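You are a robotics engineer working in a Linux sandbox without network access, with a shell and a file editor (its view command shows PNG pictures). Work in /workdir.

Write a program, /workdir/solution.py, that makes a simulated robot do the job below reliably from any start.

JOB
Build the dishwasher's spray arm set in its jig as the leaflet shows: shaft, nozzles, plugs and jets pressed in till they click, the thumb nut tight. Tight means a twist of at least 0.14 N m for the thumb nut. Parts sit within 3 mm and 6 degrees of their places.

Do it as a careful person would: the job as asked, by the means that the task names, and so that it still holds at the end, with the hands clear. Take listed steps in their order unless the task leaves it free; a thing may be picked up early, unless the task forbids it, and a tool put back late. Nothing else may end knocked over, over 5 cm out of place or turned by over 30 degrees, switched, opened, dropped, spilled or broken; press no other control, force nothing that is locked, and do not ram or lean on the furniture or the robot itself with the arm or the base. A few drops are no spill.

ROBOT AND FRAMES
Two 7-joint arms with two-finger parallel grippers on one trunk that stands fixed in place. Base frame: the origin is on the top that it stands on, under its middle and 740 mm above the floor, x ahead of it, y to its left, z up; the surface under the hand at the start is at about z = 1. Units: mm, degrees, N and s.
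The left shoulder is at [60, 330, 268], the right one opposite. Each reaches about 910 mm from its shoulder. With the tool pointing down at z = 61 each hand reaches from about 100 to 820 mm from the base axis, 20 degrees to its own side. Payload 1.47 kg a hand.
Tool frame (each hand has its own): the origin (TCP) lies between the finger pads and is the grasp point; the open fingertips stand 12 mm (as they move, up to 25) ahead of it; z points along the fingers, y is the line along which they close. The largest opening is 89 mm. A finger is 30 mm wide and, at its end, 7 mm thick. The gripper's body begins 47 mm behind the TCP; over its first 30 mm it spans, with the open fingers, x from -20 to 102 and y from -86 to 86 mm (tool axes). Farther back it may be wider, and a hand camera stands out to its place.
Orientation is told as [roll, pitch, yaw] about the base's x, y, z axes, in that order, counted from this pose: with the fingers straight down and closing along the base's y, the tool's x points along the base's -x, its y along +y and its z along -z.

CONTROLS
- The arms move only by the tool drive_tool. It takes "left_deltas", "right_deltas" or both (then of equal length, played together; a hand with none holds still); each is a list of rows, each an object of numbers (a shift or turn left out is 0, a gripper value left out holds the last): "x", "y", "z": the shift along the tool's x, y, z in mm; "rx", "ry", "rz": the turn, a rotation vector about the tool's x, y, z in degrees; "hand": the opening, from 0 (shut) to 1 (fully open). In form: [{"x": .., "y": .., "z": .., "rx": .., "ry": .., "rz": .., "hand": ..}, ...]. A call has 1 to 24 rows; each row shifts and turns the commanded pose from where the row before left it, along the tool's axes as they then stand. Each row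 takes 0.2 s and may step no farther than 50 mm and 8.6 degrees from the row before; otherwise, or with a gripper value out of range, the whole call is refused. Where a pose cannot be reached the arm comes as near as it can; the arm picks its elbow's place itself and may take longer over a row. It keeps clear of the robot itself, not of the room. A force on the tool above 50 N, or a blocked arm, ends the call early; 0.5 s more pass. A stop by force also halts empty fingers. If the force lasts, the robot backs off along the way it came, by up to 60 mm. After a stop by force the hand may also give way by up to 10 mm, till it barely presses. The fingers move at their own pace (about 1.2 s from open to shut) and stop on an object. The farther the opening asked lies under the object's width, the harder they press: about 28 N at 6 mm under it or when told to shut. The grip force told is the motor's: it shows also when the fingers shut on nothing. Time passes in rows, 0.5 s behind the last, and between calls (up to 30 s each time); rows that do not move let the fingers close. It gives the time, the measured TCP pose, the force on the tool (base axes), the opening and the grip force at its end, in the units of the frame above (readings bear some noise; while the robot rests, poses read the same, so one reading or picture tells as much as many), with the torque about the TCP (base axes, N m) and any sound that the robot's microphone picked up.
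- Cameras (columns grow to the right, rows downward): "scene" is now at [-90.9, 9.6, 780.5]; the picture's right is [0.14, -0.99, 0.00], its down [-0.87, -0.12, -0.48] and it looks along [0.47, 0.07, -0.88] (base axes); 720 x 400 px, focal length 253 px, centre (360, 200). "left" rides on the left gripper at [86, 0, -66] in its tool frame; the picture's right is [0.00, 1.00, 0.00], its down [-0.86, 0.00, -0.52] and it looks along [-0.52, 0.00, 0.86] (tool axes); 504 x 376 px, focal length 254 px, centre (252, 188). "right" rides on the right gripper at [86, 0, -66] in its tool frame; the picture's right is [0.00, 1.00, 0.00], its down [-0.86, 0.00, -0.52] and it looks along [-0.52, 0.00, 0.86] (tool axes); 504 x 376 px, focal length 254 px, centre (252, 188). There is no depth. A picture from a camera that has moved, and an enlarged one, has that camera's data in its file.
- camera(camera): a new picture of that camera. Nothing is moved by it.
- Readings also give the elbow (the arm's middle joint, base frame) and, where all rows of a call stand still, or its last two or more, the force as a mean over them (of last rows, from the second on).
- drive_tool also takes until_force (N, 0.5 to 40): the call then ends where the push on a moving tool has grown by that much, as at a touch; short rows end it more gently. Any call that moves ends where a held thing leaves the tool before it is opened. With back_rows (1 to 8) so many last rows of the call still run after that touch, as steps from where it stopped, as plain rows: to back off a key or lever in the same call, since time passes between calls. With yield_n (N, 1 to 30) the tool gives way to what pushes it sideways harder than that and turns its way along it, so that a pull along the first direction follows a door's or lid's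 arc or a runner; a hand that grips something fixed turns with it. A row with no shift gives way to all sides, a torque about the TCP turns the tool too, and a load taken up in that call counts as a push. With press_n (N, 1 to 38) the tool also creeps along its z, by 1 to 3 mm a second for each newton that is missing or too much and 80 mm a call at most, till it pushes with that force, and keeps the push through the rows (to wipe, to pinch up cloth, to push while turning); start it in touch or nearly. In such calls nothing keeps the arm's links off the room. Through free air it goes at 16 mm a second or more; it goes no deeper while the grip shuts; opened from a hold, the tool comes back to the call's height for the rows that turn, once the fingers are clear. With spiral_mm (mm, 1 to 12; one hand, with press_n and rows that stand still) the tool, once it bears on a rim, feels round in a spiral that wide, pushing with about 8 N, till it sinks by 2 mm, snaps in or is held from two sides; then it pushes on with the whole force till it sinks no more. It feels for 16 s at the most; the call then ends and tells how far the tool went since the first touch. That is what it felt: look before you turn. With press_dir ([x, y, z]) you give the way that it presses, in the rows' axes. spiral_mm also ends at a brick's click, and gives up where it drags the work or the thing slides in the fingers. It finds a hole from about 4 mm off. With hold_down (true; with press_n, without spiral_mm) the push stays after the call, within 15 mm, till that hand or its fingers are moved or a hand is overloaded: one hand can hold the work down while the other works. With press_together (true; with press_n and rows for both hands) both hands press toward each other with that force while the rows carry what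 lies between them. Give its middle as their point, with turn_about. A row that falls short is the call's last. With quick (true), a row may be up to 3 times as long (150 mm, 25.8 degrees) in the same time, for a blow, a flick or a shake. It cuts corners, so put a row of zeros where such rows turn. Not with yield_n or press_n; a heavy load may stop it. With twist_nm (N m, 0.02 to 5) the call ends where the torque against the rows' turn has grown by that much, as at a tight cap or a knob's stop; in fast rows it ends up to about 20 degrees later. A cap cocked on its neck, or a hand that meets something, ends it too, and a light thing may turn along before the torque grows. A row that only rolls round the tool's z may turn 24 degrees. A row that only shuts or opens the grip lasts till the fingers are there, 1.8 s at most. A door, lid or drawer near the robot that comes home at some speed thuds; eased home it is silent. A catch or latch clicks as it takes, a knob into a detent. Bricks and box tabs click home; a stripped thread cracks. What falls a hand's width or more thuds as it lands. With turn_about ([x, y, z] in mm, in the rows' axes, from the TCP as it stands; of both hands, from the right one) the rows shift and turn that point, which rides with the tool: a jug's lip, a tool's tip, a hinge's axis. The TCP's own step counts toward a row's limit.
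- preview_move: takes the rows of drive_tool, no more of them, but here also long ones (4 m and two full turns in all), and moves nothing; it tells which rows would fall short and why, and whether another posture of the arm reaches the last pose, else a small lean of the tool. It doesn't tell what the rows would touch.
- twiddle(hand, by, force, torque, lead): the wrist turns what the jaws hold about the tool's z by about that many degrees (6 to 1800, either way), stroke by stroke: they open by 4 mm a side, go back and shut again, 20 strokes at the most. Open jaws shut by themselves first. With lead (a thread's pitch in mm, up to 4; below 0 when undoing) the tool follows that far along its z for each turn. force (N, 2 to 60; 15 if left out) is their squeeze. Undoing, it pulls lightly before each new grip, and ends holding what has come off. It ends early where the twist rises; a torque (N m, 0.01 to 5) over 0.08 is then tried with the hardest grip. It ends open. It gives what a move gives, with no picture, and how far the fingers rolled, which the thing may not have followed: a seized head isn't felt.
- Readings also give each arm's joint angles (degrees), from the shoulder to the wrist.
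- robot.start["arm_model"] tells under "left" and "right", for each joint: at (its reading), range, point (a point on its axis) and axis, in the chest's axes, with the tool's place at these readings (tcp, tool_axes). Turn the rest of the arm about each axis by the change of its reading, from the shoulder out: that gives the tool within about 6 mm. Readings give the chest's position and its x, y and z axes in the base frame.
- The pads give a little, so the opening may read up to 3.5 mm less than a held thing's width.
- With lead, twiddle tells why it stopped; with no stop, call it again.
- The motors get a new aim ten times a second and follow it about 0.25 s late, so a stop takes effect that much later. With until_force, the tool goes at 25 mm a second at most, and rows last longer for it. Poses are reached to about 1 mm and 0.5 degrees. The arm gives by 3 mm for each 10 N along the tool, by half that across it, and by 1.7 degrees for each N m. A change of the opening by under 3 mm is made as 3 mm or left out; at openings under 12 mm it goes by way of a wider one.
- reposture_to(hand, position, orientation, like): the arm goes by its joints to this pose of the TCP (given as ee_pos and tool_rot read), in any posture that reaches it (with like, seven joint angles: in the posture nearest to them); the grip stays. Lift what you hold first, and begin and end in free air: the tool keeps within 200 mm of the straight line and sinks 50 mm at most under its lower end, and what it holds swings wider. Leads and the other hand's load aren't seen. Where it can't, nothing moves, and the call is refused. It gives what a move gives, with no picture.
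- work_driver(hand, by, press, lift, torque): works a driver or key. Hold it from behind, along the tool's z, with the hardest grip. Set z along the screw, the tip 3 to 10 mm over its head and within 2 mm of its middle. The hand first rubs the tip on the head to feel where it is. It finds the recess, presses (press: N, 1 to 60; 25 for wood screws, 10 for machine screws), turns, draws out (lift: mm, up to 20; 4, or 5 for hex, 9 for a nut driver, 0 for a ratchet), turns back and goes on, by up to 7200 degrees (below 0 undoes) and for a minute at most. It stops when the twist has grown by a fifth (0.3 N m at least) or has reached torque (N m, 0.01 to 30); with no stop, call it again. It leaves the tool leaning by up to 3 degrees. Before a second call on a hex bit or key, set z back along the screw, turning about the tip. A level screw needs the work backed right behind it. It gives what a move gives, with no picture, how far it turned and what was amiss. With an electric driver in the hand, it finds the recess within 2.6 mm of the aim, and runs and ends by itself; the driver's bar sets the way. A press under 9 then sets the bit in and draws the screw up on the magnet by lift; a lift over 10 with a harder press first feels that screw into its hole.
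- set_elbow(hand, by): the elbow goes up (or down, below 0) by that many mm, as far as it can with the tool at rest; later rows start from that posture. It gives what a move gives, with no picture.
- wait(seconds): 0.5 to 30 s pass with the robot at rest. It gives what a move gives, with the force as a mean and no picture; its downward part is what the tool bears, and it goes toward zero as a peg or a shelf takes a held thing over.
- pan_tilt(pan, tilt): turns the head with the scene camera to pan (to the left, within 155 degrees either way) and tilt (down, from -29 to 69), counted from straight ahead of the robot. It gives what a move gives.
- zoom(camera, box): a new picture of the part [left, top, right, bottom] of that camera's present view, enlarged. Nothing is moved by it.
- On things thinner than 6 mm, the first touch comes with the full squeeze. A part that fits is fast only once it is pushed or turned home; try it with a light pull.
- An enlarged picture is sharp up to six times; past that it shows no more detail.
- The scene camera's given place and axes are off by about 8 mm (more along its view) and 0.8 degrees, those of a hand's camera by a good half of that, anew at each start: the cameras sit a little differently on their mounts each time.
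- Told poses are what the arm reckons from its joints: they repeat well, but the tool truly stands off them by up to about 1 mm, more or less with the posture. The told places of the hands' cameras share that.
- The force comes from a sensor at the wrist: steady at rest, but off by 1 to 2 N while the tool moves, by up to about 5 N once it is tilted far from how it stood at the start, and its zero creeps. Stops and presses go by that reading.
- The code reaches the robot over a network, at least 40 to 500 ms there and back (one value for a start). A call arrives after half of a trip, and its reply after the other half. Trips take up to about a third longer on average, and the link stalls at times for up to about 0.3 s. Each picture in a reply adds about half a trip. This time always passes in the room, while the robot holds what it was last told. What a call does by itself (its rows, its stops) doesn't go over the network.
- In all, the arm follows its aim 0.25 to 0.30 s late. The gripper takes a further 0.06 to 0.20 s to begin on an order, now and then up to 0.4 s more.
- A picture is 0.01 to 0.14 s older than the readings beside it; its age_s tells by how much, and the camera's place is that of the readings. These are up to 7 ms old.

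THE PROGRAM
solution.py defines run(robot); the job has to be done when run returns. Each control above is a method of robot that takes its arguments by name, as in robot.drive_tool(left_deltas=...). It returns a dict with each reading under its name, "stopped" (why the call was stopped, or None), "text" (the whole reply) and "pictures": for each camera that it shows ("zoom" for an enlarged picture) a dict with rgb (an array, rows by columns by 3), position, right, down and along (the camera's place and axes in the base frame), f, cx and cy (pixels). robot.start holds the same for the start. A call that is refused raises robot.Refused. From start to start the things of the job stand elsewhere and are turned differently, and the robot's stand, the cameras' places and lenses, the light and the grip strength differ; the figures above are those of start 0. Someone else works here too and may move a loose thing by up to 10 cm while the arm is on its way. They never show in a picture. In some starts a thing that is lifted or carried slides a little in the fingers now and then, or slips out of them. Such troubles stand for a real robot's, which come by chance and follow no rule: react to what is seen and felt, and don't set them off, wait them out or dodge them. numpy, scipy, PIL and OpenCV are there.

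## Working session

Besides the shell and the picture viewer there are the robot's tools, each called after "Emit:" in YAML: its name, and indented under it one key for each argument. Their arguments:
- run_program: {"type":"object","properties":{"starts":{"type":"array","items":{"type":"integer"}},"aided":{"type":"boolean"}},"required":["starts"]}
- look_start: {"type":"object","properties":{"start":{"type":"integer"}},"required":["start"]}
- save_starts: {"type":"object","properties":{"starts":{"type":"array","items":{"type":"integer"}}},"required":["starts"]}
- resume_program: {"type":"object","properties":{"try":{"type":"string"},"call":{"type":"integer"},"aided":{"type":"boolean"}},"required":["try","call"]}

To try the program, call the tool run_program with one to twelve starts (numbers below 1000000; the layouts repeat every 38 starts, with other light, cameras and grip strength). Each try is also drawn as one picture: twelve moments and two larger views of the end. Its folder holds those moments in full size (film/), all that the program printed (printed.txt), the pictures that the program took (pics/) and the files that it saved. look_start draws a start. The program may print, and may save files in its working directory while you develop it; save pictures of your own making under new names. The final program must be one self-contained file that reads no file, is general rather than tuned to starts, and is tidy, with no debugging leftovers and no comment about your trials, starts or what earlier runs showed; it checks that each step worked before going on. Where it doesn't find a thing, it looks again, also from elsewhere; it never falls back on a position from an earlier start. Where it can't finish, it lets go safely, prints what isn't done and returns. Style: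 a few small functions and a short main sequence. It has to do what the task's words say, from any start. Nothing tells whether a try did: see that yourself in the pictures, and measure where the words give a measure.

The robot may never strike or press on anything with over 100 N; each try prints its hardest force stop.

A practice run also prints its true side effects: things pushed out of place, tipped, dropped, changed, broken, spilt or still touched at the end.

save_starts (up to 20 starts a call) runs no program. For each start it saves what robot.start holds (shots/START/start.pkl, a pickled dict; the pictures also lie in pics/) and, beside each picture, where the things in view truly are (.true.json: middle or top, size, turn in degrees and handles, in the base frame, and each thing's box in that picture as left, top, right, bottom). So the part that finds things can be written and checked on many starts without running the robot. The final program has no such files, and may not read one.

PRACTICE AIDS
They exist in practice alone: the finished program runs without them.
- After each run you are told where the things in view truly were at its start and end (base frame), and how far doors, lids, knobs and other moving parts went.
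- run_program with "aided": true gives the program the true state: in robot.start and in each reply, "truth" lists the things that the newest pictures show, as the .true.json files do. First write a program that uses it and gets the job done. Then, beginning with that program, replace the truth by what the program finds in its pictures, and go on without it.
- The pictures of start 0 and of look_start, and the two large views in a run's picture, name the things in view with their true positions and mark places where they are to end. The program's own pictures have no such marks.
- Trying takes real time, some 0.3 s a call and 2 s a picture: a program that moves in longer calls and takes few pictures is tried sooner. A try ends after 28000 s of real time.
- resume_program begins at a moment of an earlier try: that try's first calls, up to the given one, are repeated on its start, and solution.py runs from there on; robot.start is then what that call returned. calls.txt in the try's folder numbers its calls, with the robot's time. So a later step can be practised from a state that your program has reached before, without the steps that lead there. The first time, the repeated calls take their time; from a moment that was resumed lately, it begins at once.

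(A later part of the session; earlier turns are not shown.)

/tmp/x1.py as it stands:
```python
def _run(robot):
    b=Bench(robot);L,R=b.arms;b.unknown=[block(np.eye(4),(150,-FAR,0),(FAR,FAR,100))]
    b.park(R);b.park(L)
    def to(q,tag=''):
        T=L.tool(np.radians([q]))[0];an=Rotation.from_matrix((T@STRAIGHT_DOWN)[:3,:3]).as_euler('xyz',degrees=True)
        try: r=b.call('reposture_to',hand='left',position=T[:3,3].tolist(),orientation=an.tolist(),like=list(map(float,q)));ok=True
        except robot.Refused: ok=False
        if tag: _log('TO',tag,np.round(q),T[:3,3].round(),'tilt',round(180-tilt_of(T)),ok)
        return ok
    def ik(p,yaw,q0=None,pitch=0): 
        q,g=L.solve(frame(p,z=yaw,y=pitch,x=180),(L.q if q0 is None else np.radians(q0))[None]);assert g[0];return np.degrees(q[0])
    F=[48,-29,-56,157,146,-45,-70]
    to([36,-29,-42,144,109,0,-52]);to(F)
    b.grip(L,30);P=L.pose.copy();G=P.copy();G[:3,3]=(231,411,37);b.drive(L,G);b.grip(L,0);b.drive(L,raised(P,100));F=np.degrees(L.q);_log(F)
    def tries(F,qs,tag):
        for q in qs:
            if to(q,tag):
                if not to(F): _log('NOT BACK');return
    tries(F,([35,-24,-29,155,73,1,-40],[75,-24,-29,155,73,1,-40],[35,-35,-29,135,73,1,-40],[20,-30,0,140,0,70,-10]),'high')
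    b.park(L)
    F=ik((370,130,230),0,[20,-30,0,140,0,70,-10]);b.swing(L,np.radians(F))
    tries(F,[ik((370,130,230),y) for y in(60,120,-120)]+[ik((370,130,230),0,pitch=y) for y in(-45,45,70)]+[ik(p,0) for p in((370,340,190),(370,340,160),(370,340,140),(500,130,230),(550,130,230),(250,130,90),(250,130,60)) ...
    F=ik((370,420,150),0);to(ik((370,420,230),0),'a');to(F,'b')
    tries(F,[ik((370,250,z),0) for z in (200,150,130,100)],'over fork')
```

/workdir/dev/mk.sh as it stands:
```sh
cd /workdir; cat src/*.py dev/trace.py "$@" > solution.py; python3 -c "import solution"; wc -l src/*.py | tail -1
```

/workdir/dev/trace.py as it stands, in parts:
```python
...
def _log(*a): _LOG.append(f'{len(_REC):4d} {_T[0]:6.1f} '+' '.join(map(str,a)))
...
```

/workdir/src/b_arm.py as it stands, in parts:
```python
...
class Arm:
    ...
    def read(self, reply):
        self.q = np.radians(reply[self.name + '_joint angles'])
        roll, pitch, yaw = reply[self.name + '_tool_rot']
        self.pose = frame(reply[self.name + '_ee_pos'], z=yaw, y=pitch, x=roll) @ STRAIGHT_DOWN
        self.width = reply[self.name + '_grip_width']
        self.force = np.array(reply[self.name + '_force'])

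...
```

```bash
cd /workdir && python3 - <<'E'
s=open('/tmp/x1.py').read()
s=s[:s.index("    tries(F,([35")]+'''
    N=np.array([20,-40,0,135,0,85,-10])
    for u in (.3,.35,.4,.45,.5,.55,.6): tries(F,[F+u*(N-F)],f'u{u}')
    for q5,q6 in itertools.product((150,120,90,60),(-40,-15,10,35)): tries(F,[[*F[:4],q5,q6,F[6]]] if (q5,q6)!=(60,-40) and (q6<30 or q5<100) else [],'grid')
    for u in np.arange(.1,1.01,.1): to(F+u*(N-F),f'step{u:.1f}');_log(np.degrees(L.q))
'''
open('/tmp/x1.py','w').write(s)
E
sh dev/mk.sh /tmp/x1.py
```

```text
 1250 total
```

Emit:
run_program:
  starts: [0]
  aided: true

```text
start 0: the program ran to its end; ended at 85 s after 51 calls; force stops 0; side effects: arm nozzle is still touched; picture: runs/020_start0/film.png
truly, at the start (base frame, mm): seal ring middle [529.0, -311.0, 6.0], turned 58.0 degrees; bearing bush middle [518.0, 10.0, 7.0], turned 95.0 degrees; bearing bush middle [251.0, -132.0, 7.0], turned 85.0 degrees; spacer sleeve middle [159.0, -113.0, 12.0], turned -77.0 degrees; wash arm middle [274.0, 103.0, 12.0], turned -88.0 degrees; rinse arm middle [461.0, 132.0, 10.0], turned -94.0 degrees; arm shaft middle [494.0, -186.0, 64.0], turned 48.0 degrees; flush plug middle [498.0, 498.0, 13.0], turned -82.0 degrees; flush plug middle [541.0, 553.0, 13.0], turned 170.0 degrees; wash nozzle middle [303.0, 355.0, 13.0], turned -81.0 degrees; wash nozzle middle [518.0, 351.0, 13.0], turned 98.0 degrees; wash nozzle middle [305.0, 521.0, 13.0], turned -53.0 degrees; wash nozzle middle [603.0, 411.0, 11.0], turned 142.0 degrees; rinse jet middle [440.0, -124.0, 13.0], turned 57.0 degrees; rinse jet middle [399.0, -172.0, 13.0], turned -16.0 degrees; rinse jet middle [548.0, -122.0, 11.0], turned 82.0 degrees
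truly, at the end (base frame, mm): seal ring middle [529.0, -311.0, 6.0], turned 58.0 degrees; bearing bush middle [518.0, 10.0, 7.0], turned 95.0 degrees; bearing bush middle [251.0, -132.0, 7.0], turned 85.0 degrees; spacer sleeve middle [159.0, -113.0, 12.0], turned -77.0 degrees; wash arm middle [274.0, 103.0, 12.0], turned -88.0 degrees; rinse arm middle [461.0, 132.0, 10.0], turned -94.0 degrees; arm shaft middle [494.0, -186.0, 64.0], turned 48.0 degrees; flush plug middle [498.0, 498.0, 13.0], turned -82.0 degrees; flush plug middle [541.0, 553.0, 13.0], turned 170.0 degrees; wash nozzle middle [303.0, 355.0, 13.0], turned -81.0 degrees; wash nozzle middle [518.0, 351.0, 13.0], turned 98.0 degrees; wash nozzle middle [305.0, 521.0, 13.0], turned -53.0 degrees; wash nozzle middle [603.0, 411.0, 11.0], turned 142.0 degrees; rinse jet middle [440.0, -124.0, 13.0], turned 57.0 degrees; rinse jet middle [548.0, -122.0, 11.0], turned 82.0 degrees; thumb nut middle [117.0, -4.0, 9.0], turned -114.0 degrees
real 94 cpu 0 calls 51
```

```bash
cd /workdir && grep -v REFUSED runs/020_start0/log.txt | cut -c12-220
```

```text
       drive l  [231.9 407.9  96.9] [  0.6  -0.3 -90.9] F [-0.1  0.4 -0.2] w 30.0 
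       drive l  [230.5 410.7  37.2] [  0.6  -0.3 -90.9] F [-0.5  0.4 -0.1] w 15.7 
 [ 43.7 -40.8 -42.9 148.  151.2 -66.5 -70.3]
 TO u0.3 [ 37. -41. -30. 144. 106. -21. -52.] [490. 426. 345.] tilt 62 True
 TO u0.35 [ 35. -41. -28. 143.  98. -13. -49.] [512. 400. 383.] tilt 69 True
 TO u0.4 [ 34. -40. -26. 143.  91.  -6. -46.] [526. 367. 417.] tilt 74 False
 TO u0.45 [ 33. -40. -24. 142.  83.   2. -43.] [530. 329. 445.] tilt 77 False
 TO u0.5 [ 32. -40. -21. 142.  76.   9. -40.] [527. 289. 464.] tilt 77 False
 TO u0.55 [ 31. -40. -19. 141.  68.  17. -37.] [517. 250. 474.] tilt 76 False
 TO u0.6 [ 29. -40. -17. 140.  60.  24. -34.] [500. 214. 475.] tilt 73 False
 TO grid [ 44. -41. -43. 148. 150. -40. -70.] [344. 371. 190.] tilt 27 True
 TO grid [ 44. -41. -43. 148. 150. -15. -70.] [440. 333. 233.] tilt 52 True
 TO grid [ 44. -41. -43. 148. 150.  10. -70.] [510. 304. 315.] tilt 77 True
 TO grid [ 44. -41. -43. 148. 120. -40. -70.] [393. 467. 219.] tilt 36 True
 TO grid [ 44. -41. -43. 148. 120. -15. -70.] [471. 394. 251.] tilt 55 True
 TO grid [ 44. -41. -43. 148. 120.  10. -70.] [517. 318. 320.] tilt 76 True
 TO grid [ 44. -41. -43. 148.  90. -40. -70.] [450. 529. 293.] tilt 54 True
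 TO grid [ 44. -41. -43. 148.  90. -15. -70.] [507. 433. 298.] tilt 61 True
 TO grid [ 44. -41. -43. 148.  90.  10. -70.] [526. 328. 331.] tilt 72 False
 TO grid [ 44. -41. -43. 148.  90.  35. -70.] [502. 232. 384.] tilt 86 True
 NOT BACK
 TO grid [ 44. -41. -43. 148.  60. -15. -70.] [538. 439. 362.] tilt 68 False
 TO grid [ 44. -41. -43. 148.  60.  10. -70.] [533. 329. 346.] tilt 67 True
 NOT BACK
 TO grid [ 44. -41. -43. 148.  60.  35. -70.] [484. 229. 348.] tilt 71 True
 NOT BACK
 TO step0.1 [ 41. -41. -39. 147. 136. -51. -64.] [330. 443. 214.] tilt 24 False
 [ 43.  -40.5 -42.5 148.   60.6  35.5 -70.8]
 TO step0.2 [ 39. -41. -34. 145. 121. -36. -58.] [422. 451. 269.] tilt 45 False
 [ 43.  -40.5 -42.5 148.   60.6  35.5 -70.8]
 TO step0.3 [ 37. -41. -30. 144. 106. -21. -52.] [490. 426. 345.] tilt 62 False
 [ 43.  -40.5 -42.5 148.   60.6  35.5 -70.8]
 TO step0.4 [ 34. -40. -26. 143.  91.  -6. -46.] [526. 367. 417.] tilt 74 True
 [ 31.6 -39.8 -23.9 143.3  89.4  -4.4 -44.3]
 TO step0.5 [ 32. -40. -21. 142.  76.   9. -40.] [527. 289. 464.] tilt 77 True
 [ 31.9 -40.4 -21.2 141.5  76.5   8.8 -40.8]
 TO step0.6 [ 29. -40. -17. 140.  60.  24. -34.] [500. 214. 475.] tilt 73 True
 [ 28.7 -40.3 -16.5 140.3  61.   24.6 -34.3]
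 TO step0.7 [ 27. -40. -13. 139.  45.  40. -28.] [456. 161. 449.] tilt 60 True
 [ 26.9 -40.3 -12.8 138.9  45.4  39.8 -28.2]
 TO step0.8 [ 25. -40.  -9. 138.  30.  55. -22.] [407. 146. 402.] tilt 43 True
 [ 24.6 -40.3  -8.3 137.7  30.2  54.6 -22.1]
 TO step0.9 [ 22. -40.  -4. 136.  15.  70. -16.] [360. 174. 354.] tilt 22 True
 [ 21.9 -40.1  -4.  136.3  15.5  69.9 -16.3]
 TO step1.0 [ 20. -40.   0. 135.   0.  85. -10.] [319. 236. 327.] tilt 0 True
 [ 19.4 -40.1   0.3 135.1   0.3  85.  -10.5]
```

```bash
cd /workdir && ls && ls dev runs && wc -l src/*.py && cat src/a_geom.py src/b_arm.py
```

```text
dev
mont.py
pics
runs
shots
solution.py
src
start0
topview.py
dev:
ba.pkl
ba.py
base0.py
cal.pkl
data.py
ed.py
fake.py
kin0.py
man0.py
meas.py
mk.sh
plates.pkl
rec.py
st0.py
survey0.py
survey1.py
trace.py
truth.py
vis.py

runs:
003_start0
004_start0
005_start0
006_start0
007_start0
008_start0
009_start0
010_start0
011_start0
012_start0
013_start1
013_start16
013_start2
014_start1
014_start13
014_start15
014_start16
014_start18
014_start2
014_start3
014_start33
014_start5
014_start7
014_start8
014_start9
015_start0
015_start2
016_start0
017_start0
017_start1
017_start13
017_start18
017_start2
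017_start4
018_start0
019_start0
020_start0
  102 src/a_geom.py
  127 src/b_arm.py
  158 src/c_motion.py
  137 src/d_shapes.py
  257 src/e_vision.py
  194 src/f_bench.py
  275 src/g_job.py
 1250 total
"""Builds the dishwasher's spray arm set in its jig, in the order of the leaflet.

Lengths are in mm, poses are 4 x 4 matrices in the base frame, joint angles are in radians.
"""
import copy
import itertools
from dataclasses import dataclass

import cv2
import numpy as np
from scipy import ndimage
from scipy.spatial.transform import Rotation


class Failed(Exception):
    """A step did not work out."""


class Missing(Failed):
    """A part is nowhere to be seen."""


class NoWay(Failed):
    """An arm cannot get to where it should go."""


# ---------------------------------------------------------------- geometry

def frame(origin=(0, 0, 0), **turns):
    """A pose at `origin`, turned about its own axes by so many degrees, in the order given."""
    pose = np.eye(4)
    pose[:3, 3] = origin
    for axis, angle in turns.items():
        pose[:3, :3] = pose[:3, :3] @ cv2.Rodrigues(np.radians(angle) * np.eye(3)['xyz'.index(axis)])[0]
    return pose


def nudge(six):
    """The pose made of a shift and a rotation vector in degrees."""
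    pose = frame(six[:3])
    pose[:3, :3] = cv2.Rodrigues(np.radians(np.array(six[3:], float)))[0]
    return pose


def raised(pose, height):
    return frame((0, 0, height)) @ pose


def moved(pose, points):
    return np.asarray(points) @ pose[:3, :3].T + pose[:3, 3]


def heading(vector):
    return np.degrees(np.arctan2(vector[1], vector[0]))


def length(vectors):
    return np.linalg.norm(vectors, axis=-1)


def angle_between(a, b):
    return np.degrees(np.arctan2(length(np.cross(a[:3], b[:3])), np.dot(a[:3], b[:3])))


def tilt_of(pose):
    return angle_between(pose[:, 2], (0, 0, 1))


def difference(a, b):
    """How unlike two poses are: mm and degrees added up."""
    return length(a[:3, 3] - b[:3, 3]) + np.degrees(length(cv2.Rodrigues(a[:3, :3].T @ b[:3, :3])[0].ravel()))


inverse = np.linalg.inv


def block(pose, low, high, margin=0):
    """An obstacle: the box between two corners in the axes of `pose`, grown by a margin."""
    low, high = np.array(low, float), np.array(high, float)
    return inverse(pose @ frame((low + high) / 2)), (high - low) / 2, margin


def distance_to(blocks, points):
    """Distance from each point to the nearest block, below zero inside one."""
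    nearest = np.full(points.shape[:-1], np.inf)
    for to_local, half, margin in blocks:
        out = np.abs(moved(to_local, points)) - half
        nearest = np.minimum(nearest, length(np.maximum(out, 0)) + np.minimum(out.max(-1), 0) - margin)
    return nearest


def hidden(blocks, eye, points):
    """Which points lie in or behind a block, seen from the eye."""
    behind = False
    for to_local, half, margin in blocks:
        start = moved(to_local, eye)
        way = moved(to_local, points) - start + 1e-9
        a, b = (-half - margin - start) / way, (half + margin - start) / way
        behind |= np.maximum(np.minimum(a, b).max(-1), 0) < np.minimum(np.maximum(a, b).min(-1), 1)
    return behind


# ---------------------------------------------------------------- the arms

OPEN = 88.9
STRAIGHT_DOWN = frame(y=180)
PARKED = np.radians([0, -30, 0, 105, 0, 135, 0])


def fingertip(width):
    """How far the fingertips stand ahead of the TCP at this opening."""
    return np.sqrt(55 ** 2 - (width / 2 - 9) ** 2) - 30


def finger_balls(width):
    """Balls (x, y, z, radius) in tool axes that fill the finger on the +y side."""
    rows = [(3.5, 3.5, 4, (-11.5, -4, 4, 11.5)), (6.5, 14, 7, (-9, 0, 9)), (8, 28, 10, (-8, 8)),
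            (14, 45, 14, (-6, 6)), (22, 62, 20, (0,))]
    return np.array([(x, width / 2 + out, fingertip(width) - back, r) for out, back, r, xs in rows for x in xs])


def hand_balls(width):
    side = np.vstack([finger_balls(width), (0, 35 + 0.3 * width, -70, 25)])
    body = [(0, 0, -70, 23), (0, 0, -118, 56), (0, 0, -170, 46), (88, 0, -78, 30), (55, 0, -108, 30)]
    return np.vstack([side, side * (1, -1, 1, 1), body])


class Arm:
    """Kinematics and shape of one arm, with its last readings and what it carries."""

    def __init__(self, name, start):
        model = start['arm_model'][name]
        chest = frame(start['chest position'])
        chest[:3, :3] = np.transpose(start['chest axes'])
        tool = frame(model['tcp'])
        tool[:3, :3] = np.transpose(model['tool_axes'])
        self.name, self.model_tool, self.model_q = name, chest @ tool, np.radians(model['at'])
        self.low, self.high = np.radians(model['range']).T
        self.points = moved(chest, model['point'])
        self.axes = np.array(model['axis']) @ chest[:3, :3].T
        self.axes /= length(self.axes)[:, None]
        self.base = self.points[0] * (1, 1, 0)
        self.held, self.hold, self.load = None, None, []
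        self.camera_error = np.eye(4)
        self.read(start)

    def read(self, reply):
        self.q = np.radians(reply[self.name + '_joint angles'])
        roll, pitch, yaw = reply[self.name + '_tool_rot']
        self.pose = frame(reply[self.name + '_ee_pos'], z=yaw, y=pitch, x=roll) @ STRAIGHT_DOWN
        self.width = reply[self.name + '_grip_width']
        self.force = np.array(reply[self.name + '_force'])

    def carry(self, part):
        """Notes the part, or None, as held the way that it now lies between the fingers."""
        self.held, self.load = part, []
        if part:
            self.hold = inverse(self.pose) @ part.pose
            for low, high in part.kind.shape.bulk:
                grid = [np.linspace(a, b, int((b - a) / 40) + 2) for a, b in zip(low, high)]
                self.load += [(*moved(self.hold, point), 0) for point in itertools.product(*grid)]

    def links(self, q):
        """For each posture, how the base and the seven links have moved from the model's posture."""
        links = [np.tile(np.eye(4), (len(q), 1, 1))]
        for angle, axis, point in zip((q - self.model_q).T[..., None, None], self.axes, self.points):
            cross, step = np.cross(np.eye(3), axis), links[0].copy()
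            step[:, :3, :3] += np.sin(angle) * cross + (1 - np.cos(angle)) * (cross @ cross)
            step[:, :3, 3] = point - step[:, :3, :3] @ point
            links.append(links[-1] @ step)
        return np.stack(links, 1)

    def tool(self, q):
        return self.links(q)[:, 7] @ self.model_tool

    def solve(self, goals, q, rounds=30):
        """Postures near `q` that put the tool at the goals, and which of them get there."""
        for _ in range(rounds):
            links = self.links(q)
            tool = links[:, 7] @ self.model_tool
            axes = np.einsum('njab,jb->nja', links[:, :7, :3, :3], self.axes)
            points = np.einsum('njab,jb->nja', links[:, :7, :3, :3], self.points) + links[:, :7, :3, 3]
            turn = Rotation.from_matrix(goals[..., :3, :3] @ tool[:, :3, :3].transpose(0, 2, 1)).as_rotvec()
            error = np.hstack([(goals[..., :3, 3] - tool[:, :3, 3]) / 300, turn])
            jacobian = np.dstack([np.cross(axes, tool[:, None, :3, 3] - points) / 300, axes])
            normal = jacobian.transpose(0, 2, 1) @ jacobian + 1e-3 * np.eye(6)
            step = (jacobian @ np.linalg.solve(normal, error[..., None]))[..., 0]
            step /= np.maximum(1, np.abs(step).max(1, keepdims=True) / 0.4)
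            q = np.clip(q + step, self.low + 0.07, self.high - 0.07)
        return q, length(error) < 1e-3

    def seeds(self, goal):
        """Starting guesses for `solve`: the present posture, elbow up or aside, wrist either way."""
        swing = heading(goal[:3, 3] - self.base) * np.sign(self.axes[0, 2])
        guesses = [(swing, 0, 0, 80, 0, 80, 0), (swing, -10, 0, 50, 160, -50, 0), (swing, -10, 0, 50, -160, -50, 0)]
        for side in (-1, 1):
            guesses += [(swing + 35 * side, 10, -40 * side, 70, 0, 70, 0),
                        (swing + 30 * side, 0, 0, 60, 90 * side, 80, 0), (swing + 30 * side, 0, 0, 60, -90 * side, 80, 0)]
        return np.vstack([self.q, np.radians(guesses)])

    def balls(self, q, width):
        """Balls that fill the arm in each posture: centres, radii and their rank from base to hand."""
        shoulder, _, upper, elbow, wrist = self.points[:5]
        bend = wrist + self.axes[4] * ((elbow - wrist) @ self.axes[4])
        inward = self.axes * np.sign(self.axes[0, 2])
        rows = [(0, 0, *self.base[:2], z, r) for z, r in ((0, 70), (60, 52), (110, 52), (160, 52), (210, 58))]
        rows += [(2, 1, *shoulder + u * (upper - shoulder) + side * inward[1], r) for u, side, r in
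                 ((0, 0, 62), (0, 90, 52), (0.33, 90, 55), (0.38, 0, 60), (0.66, 0, 52), (0.9, 0, 58))]
        rows += [(3, 2, *elbow + side * inward[3], 55) for side in (-60, 0, 55)]
        rows += [(4, 3, *bend + u * (wrist - bend) + side * inward[3], r) for u, side, r in
                 ((0.1, -60, 52), (0.15, 0, 55), (0.36, 0, 50), (0.55, 0, 46), (0.77, 0, 52))]
        rows += [(5, 4, *wrist + side * inward[5], r) for side, r in ((0, 50), (-50, 42))]
        rows += [(6, 5, *moved(self.model_tool, (0, 0, z)), 48) for z in (-250, -210)]
        rows += [(7, 6, *moved(self.model_tool, b[:3]), b[3]) for b in [*hand_balls(width), *self.load]]
        rows = np.array(rows)
        links = self.links(q)[:, rows[:, 0].astype(int), :3]
        return np.einsum('nmab,mb->nma', links[..., :3], rows[:, 2:5]) + links[..., 3], rows[:, 5], rows[:, 1]

    def clearance(self, q, width, blocks, other, other_q, with_load=False):
        """For each posture, the least gap to the blocks, to the arm itself and to the other arm."""
        centres, radii, rank = self.balls(q, width)
        gaps = (distance_to(blocks, centres) - radii)[:, (rank > 0) & ((radii > 0) | with_load)].min(1)
        a, b = np.nonzero(rank[:, None] - rank >= 3)
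        own = length(centres[:, a] - centres[:, b]) - radii[a] - radii[b]
        others, other_radii, _ = other.balls(other_q[None], other.width)
        between = length(centres[:, :, None] - others[0]) - radii[:, None] - other_radii
        return np.minimum.reduce([gaps, own.min(1), between.min((1, 2))])
```

```bash
cd /workdir && cat src/c_motion.py src/d_shapes.py
```

```text
# ---------------------------------------------------------------- moving

@dataclass
class Option:
    """One way to do a step: the tool poses it passes in turn, and what they need."""
    poses: list
    cost: float = 0
    arm: Arm = None
    q: np.ndarray = None


class Mover:
    """Plans and makes the moves of both arms among the obstacles that `blocks()` lists."""

    def __init__(self, robot):
        self.robot = robot
        self.arms = [Arm(name, robot.start) for name in ('left', 'right')]
        self.random = np.random.default_rng(0)

    def blocks(self):
        raise NotImplementedError

    def other(self, arm):
        return self.arms[arm is self.arms[0]]

    def call(self, control, **arguments):
        reply = getattr(self.robot, control)(**arguments)
        for arm in self.arms:
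            arm.read(reply)
        return reply

    def rank(self, options, width, arms=None, blocks=None, other_q=PARKED):
        """The options that an arm can follow without touching anything, each with its posture, best first."""
        blocks, ranked = blocks or self.blocks(), []
        for arm in (arms or self.arms) if options else ():
            seeds = [arm.seeds(option.poses[0]) for option in options]
            index = np.repeat(np.arange(len(options)), len(seeds[0]))
            q, first, gap, strain = np.vstack(seeds), None, np.full(len(index), np.inf), np.zeros(len(index))
            for goals in np.array([option.poses for option in options]).transpose(1, 0, 2, 3):
                if not len(index):
                    break
                before = q
                q, good = arm.solve(goals[index], q, 30 if first is None else 8)
                if first is None:
                    first = q
                else:
                    good &= np.abs(q - before).max(1) < 0.9
                gap[good] = np.minimum(gap[good], arm.clearance(q[good], width, blocks, self.other(arm), other_q))
                spare = np.minimum(q - arm.low, arm.high - q).min(1)
                strain = np.maximum(strain, 4 * np.maximum(0, 0.35 - spare) + 4 * np.maximum(0, 0.3 - np.abs(q[:, 5])))
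                good &= gap > 0
                index, q, first, gap, strain = index[good], q[good], first[good], gap[good], strain[good]
            for i, q, gap, strain in zip(index, first, gap, strain):
                odd = 0.6 * abs(q[2]) + 0.4 * abs(q[4])
                cost = options[i].cost + 0.4 * np.abs(q - arm.q).max() + odd + strain + 0.25 * max(0, 10 - gap)
                ranked.append(Option(options[i].poses, cost, arm, q))
        return sorted(ranked, key=lambda option: option.cost)

    def route(self, arm, goal):
        """Postures by which the arm gets to the goal posture, or None."""
        other = self.other(arm)
        blocks = self.blocks() + [block(np.eye(4), (-2000, -2000, -100), (2000, 2000, 25))]

        def gaps(q):
            return arm.clearance(q, arm.width, blocks, other, other.q, with_load=True)

        def free(a, b):
            steps = int(np.abs(b - a).max() / 0.04) + 3
            gap = gaps(np.linspace(a, b, steps))
            from_end = np.minimum(gap[0] + np.arange(steps), gap[-1] + np.arange(steps)[::-1])
            return np.all(gap >= np.minimum(15, from_end - 3))

        def lifted(q):
            tool = arm.tool(q[None])[0]
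            for height in (240, 190, 150):
                up, good = arm.solve(raised(tool, max(0, height - tool[2, 3])), q[None], 10)
                if good[0] and gaps(up)[0] > 10 and free(q, up[0]):
                    return up[0]
            return q

        if free(arm.q, goal):
            return [goal]
        a, b = lifted(arm.q), lifted(goal)
        spread = self.random.normal(size=(240, 7)) * np.linspace(0.1, 0.9, 240)[:, None]
        vias = (a + b) / 2 + self.random.random((240, 1)) * (PARKED - (a + b) / 2) + spread
        vias = np.clip(vias, arm.low + 0.1, arm.high - 0.1)
        vias = sorted(vias[gaps(vias) > 25], key=lambda via: length(via - a) + length(via - b))
        for way in [[a], [b], [a, b]] + [[a, via, b] for via in vias]:
            way = [arm.q, *way, goal]
            if all(free(p, q) for p, q in zip(way, way[1:])):
                for i in range(len(way) - 2, 0, -1):
                    if free(way[i - 1], way[i + 1]):
                        del way[i]
                return way[1:]
        return None

    def swing(self, arm, q):
        """One straight move in the joints, split where the tool would stray far from a straight line."""
        path = arm.tool(np.linspace(arm.q, q, 9))
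        places = path[:, :3, 3]
        sag = min(places[0, 2], places[-1, 2]) - places[:, 2].min()
        if sag > 35 or length(places - np.linspace(places[0], places[-1], 9)).max() > 160:
            self.swing(arm, (arm.q + q) / 2)
            self.swing(arm, q)
        elif np.abs(q - arm.q).max() > 0.003:
            angles = Rotation.from_matrix((path[-1] @ STRAIGHT_DOWN)[:3, :3]).as_euler('xyz', degrees=True)
            try:
                reply = self.call('reposture_to', hand=arm.name, position=places[-1].tolist(),
                                  orientation=angles.tolist(), like=np.degrees(q).tolist())
            except self.robot.Refused as refusal:
                raise NoWay(f'a move was refused: {refusal}') from None
            if reply['stopped']:
                raise Failed(f'a move was stopped: {reply["stopped"]}')

    def travel(self, arm, q):
        way = self.route(arm, q)
        if way is None:
            raise NoWay(f'the {arm.name} arm has no free way')
        for posture in way:
            self.swing(arm, posture)

    def park(self, arm):
        if np.abs(arm.q - PARKED).max() > 0.1:
            self.travel(arm, PARKED)

    def begin(self, ranked, width=None):
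        """Takes an arm to the first pose of the best option that it can get to."""
        reason = 'no arm reaches there'
        for option in ranked[:2] + ranked[2::4][:6]:
            try:
                self.park(self.other(option.arm))
                if width is not None:
                    self.grip(option.arm, width)
                self.travel(option.arm, option.q)
                return option
            except NoWay as failure:
                reason = failure
        raise NoWay(reason)

    def drive(self, arm, goal, step=30, **feel):
        """A straight move of the tool, in rows of `step` mm."""
        turn = Rotation.from_matrix(arm.pose[:3, :3].T @ goal[:3, :3]).as_rotvec(degrees=True)
        shift = goal[:3, 3] - arm.pose[:3, 3]
        count = min(24, int(max(length(shift) / step, length(turn) / 8)) + 1)
        rows = []
        for i in range(count):
            local = shift / count @ (arm.pose @ nudge((0, 0, 0, *turn * i / count)))[:3, :3]
            rows.append(dict(zip(('x', 'y', 'z', 'rx', 'ry', 'rz'), map(float, (*local, *turn / count)))))
        return self.play(arm, rows, **feel)

    def grip(self, arm, width):
        if abs(arm.width - width) > 1.5:
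            self.play(arm, [{'hand': float(width / OPEN)}])

    def play(self, arm, rows, **feel):
        return self.call('drive_tool', **{arm.name + '_deltas': rows}, **feel)


# ---------------------------------------------------------------- shapes

def line_edges(corners, spacing):
    """Points along a line of corners, each with its direction."""
    rows = []
    for a, b in itertools.pairwise(np.array(corners, float)):
        count = max(1, round(length(b - a) / spacing))
        rows += [(*a + (b - a) * (i + 0.5) / count, *(b - a) / length(b - a)) for i in range(count)]
    return np.array(rows)


def circle_edges(radius, z, x=0, y=0, spacing=1.5):
    angles = np.linspace(0, 2 * np.pi, round(2 * np.pi * radius / spacing), endpoint=False)
    return np.array([(x + radius * c, y + radius * s, z, -s, c, 0) for c, s in zip(np.cos(angles), np.sin(angles))])


def rectangle_edges(x, y, z, spacing):
    return line_edges([(x, y, z), (-x, y, z), (-x, -y, z), (x, -y, z), (x, y, z)], spacing)


class Shape:
    """The edges by which a thing is known in a picture.

    `side` and `bore` are the (radius, height) corners of a turned part; `boxes` hide what is behind them;
    `bulk` lists the boxes that the arms keep out of.
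    """

    def __init__(self, edges=(), side=(), bore=(), boxes=(), middle=None, bulk=()):
        self.side, self.bore = np.reshape(side, (-1, 2)), np.reshape(bore, (-1, 2))
        self.edges = np.vstack([*edges, *(circle_edges(*corner) for corner in (*side, *bore))])
        self.boxes = [block(np.eye(4), *corners) for corners in boxes]
        self.height = self.edges[:, 2].max()
        self.middle = (0, 0, (self.edges[:, 2].min() + self.height) / 2 if middle is None else middle)
        self.extent = 60 if len(side) else 300
        self.bulk = [*boxes, *bulk]
        if len(side):
            radius = self.side[:, 0].max()
            self.bulk.append(((-radius, -radius, 0), (radius, radius, self.height)))

    def underside(self, tilt):
        """How far its lowest point is above its origin when it is tilted about its y axis."""
        return (self.edges[:, :3] @ frame(y=tilt)[2, :3]).min(initial=0)

    def inside(self, points):
        inside = distance_to(self.boxes, points) < -0.1
        if len(self.side):
            radius, z = length(points[..., :2]), points[..., 2]
            outer = np.interp(z, self.side[:, 1], self.side[:, 0], 0, 0)
            inner = np.interp(z, self.bore[:, 1], self.bore[:, 0], -1, -1) if len(self.bore) else -1
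            inside |= (inner + 0.05 < radius) & (radius < outer - 0.05)
        return inside

    def seen_from(self, eye):
        """The edges and outlines in view from a point in the thing's own axes."""
        edges = [self.edges]
        for (r0, z0), (r1, z1) in itertools.pairwise(self.side):
            if z1 - z0 > 1.5:
                cosine = (r0 + (r1 - r0) * (eye[2] - z0) / (z1 - z0)) / (length(eye[:2]) + 1e-6)
                for angle in np.arctan2(eye[1], eye[0]) + np.arccos(cosine) * np.array((1, -1)) if abs(cosine) < 1 else ():
                    c, s = np.cos(angle), np.sin(angle)
                    edges.append(line_edges([(r0 * c, r0 * s, z0), (r1 * c, r1 * s, z1)], 1 + self.height / 80))
        edges = np.vstack(edges)
        rays = (eye - edges[:, :3]) / length(eye - edges[:, :3])[:, None]
        steps = np.linspace(0.7, np.sqrt(1.5 * self.height), 24)[:, None, None] ** 2
        return edges[~self.inside(edges[:, :3] + steps * rays).any(0)]


def finger_shape(width):
    """The borders of both pads against the background, in tool axes."""
    tip, edges = fingertip(width), []
    for y in (-width / 2 - 0.35, width / 2 + 0.35):
        edges += [line_edges([(-15, y, tip - 34), (-15, y, tip - 5)], 1), line_edges([(-10, y, tip), (10, y, tip)], 1)]
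    return Shape(edges)


def bar_shape(border, holes, height):
    """A flat thing along its y axis, known by its top: a quarter of its border and its holes (x, y, radius)."""
    mirrors = list(itertools.product((1, -1), repeat=2))
    edges = [line_edges([(a * x, b * y, height) for x, y in border], 4) for a, b in mirrors]
    edges += [circle_edges(r, height, x, y, 2) for x, y, r in {(a * x, b * y, r) for x, y, r in holes for a, b in mirrors}]
    across, along = np.transpose(border)
    ends = np.linspace(0, along[-1], 4)
    return Shape(edges, bulk=[((-x, -y, 0), (x, y, height)) for x, y in zip(np.interp(ends, along, across), ends[1:])])


def jig_shape():
    edges = [rectangle_edges(38, 220, 14, 6), rectangle_edges(24, 24, 26, 2), rectangle_edges(15.5, 15.5, 26, 2)]
    edges += [circle_edges(5, 14.5, x, y, 2) for x in (-28, 28) for y in (-100, 100)]
    return Shape(edges, boxes=JIG_BOXES, middle=14)


def shaft_shape():
    edges = [rectangle_edges(15, 15, z, 1.5) for z in (0, 20)]
    edges += [line_edges([(x, y, 0), (x, y, 20)], 1.5) for x in (-15, 15) for y in (-15, 15)]
    return Shape(edges, [(6, 20), (6, 107), (4, 107), (4, 123)], boxes=[((-15, -15, 0), (15, 15, 20))], middle=15)


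@dataclass(eq=False)
class Kind:
    """A kind of thing: it is `width` wide between the fingers, whose tips go down to `grip` over its foot."""
    name: str
    shape: Shape
    width: float = 0
    grip: float = 0
    colour: str = 'any'
    rests: tuple = (0,)

    @property
    def symmetry(self):
        """The least turn about its axis that makes no difference."""
        return 180 if not len(self.shape.side) else 90 if self.shape.boxes else 1


JIG_BOXES = [((-40, -222, 0), (40, 222, 14)), ((-24, -24, 14), (24, 24, 26)),
             ((-24, 168, 14), (24, 180, 63)), ((-24, -180, 14), (24, -168, 63)),
             ((-17.5, 204, 14), (17.5, 216, 107)), ((-17.5, -216, 14), (17.5, -204, 107))]
JIG = Kind('jig', jig_shape())
LEAFLET = Kind('leaflet', Shape([line_edges([(0, -210, 120), (0, -210, 0), (0, 210, 0), (0, 210, 120)], 6)],
                                middle=0, bulk=[((-3, -214, 0), (200, 214, 302))]))
NOZZLE_HOLDER = Kind('nozzle holder', bar_shape([(45, 0), (45, 85), (40, 90), (0, 90)], [(22.5, 22.5, 5), (22.5, 67.5, 5)], 16))
JET_HOLDER = Kind('jet holder', bar_shape([(20, 0), (20, 85), (15, 90), (0, 90)], [(0, 22.5, 4), (0, 67.5, 4)], 16))
WASH_ARM = Kind('wash arm', bar_shape([(25, 0), (25, 22), (14.7, 183), (9, 190), (0, 190)],
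                                      [(0, 0, 6.5), (0, 45, 5), (0, 85, 5), (0, 125, 5), (0, 167, 7)], 20), 50, 9)
RINSE_ARM = Kind('rinse arm', bar_shape([(14.5, 0), (14.5, 20), (8.5, 214), (5, 220), (0, 220)],
                                        [(0, 0, 6.5), (0, 75, 4), (0, 165, 4)], 16), 29, 4)
SHAFT = Kind('shaft', shaft_shape(), 12, 80, 'any', (0, 96))
RING = Kind('seal ring', Shape((), [(14.3, 0.4), (14.3, 7.6)], [(6.4, 1), (6.4, 7), (7.4, 8)]), 28, 2.5, 'red', (0, 90))
BUSH = Kind('bush', Shape((), [(12, 0.4), (12, 9.6)], [(6.4, 1), (6.4, 9), (7.4, 10)]), 24, 3, 'white', (0, 90))
SLEEVE = Kind('sleeve', Shape((), [(11, 0.4), (11, 23.6)], [(6.4, 1), (6.4, 23), (7.4, 24)]), 22, 9, 'black', (0, 90))
NUT = Kind('thumb nut', Shape((), [(10.5, 0), (10.5, 4), (14.9, 4), (14.9, 16), (14, 17)], [(4.2, 0), (4.2, 17)]), 30, 6, 'any', (0, 90, 180))
PLUG = Kind('plug', Shape((), [(5.2, 0), (6.7, 1.6), (6.7, 8), (10.3, 8), (10.3, 21), (9.4, 22)]), 20.7, 11, 'black', (0, 60, 90, 180))
NOZZLE = Kind('nozzle', Shape((), [(3.2, 0), (4.7, 1.6), (4.7, 8), (8, 8), (8, 19.4), (5.6, 22)], [(3.1, 22)]), 16, 10.5, 'blue', (0, 65, 90, 129, 180))
JET = Kind('jet', Shape((), [(2.2, 0), (3.7, 1.6), (3.7, 8), (7, 8), (7, 18.4), (4.6, 21)], [(1.9, 21)]), 14, 10.5, 'brass', (0, 65, 90, 129, 180))
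LONG_THINGS = (WASH_ARM, RINSE_ARM, NOZZLE_HOLDER, JET_HOLDER)
SMALL_PARTS = (SHAFT, RING, BUSH, SLEEVE, NUT, PLUG, NOZZLE, JET)
```

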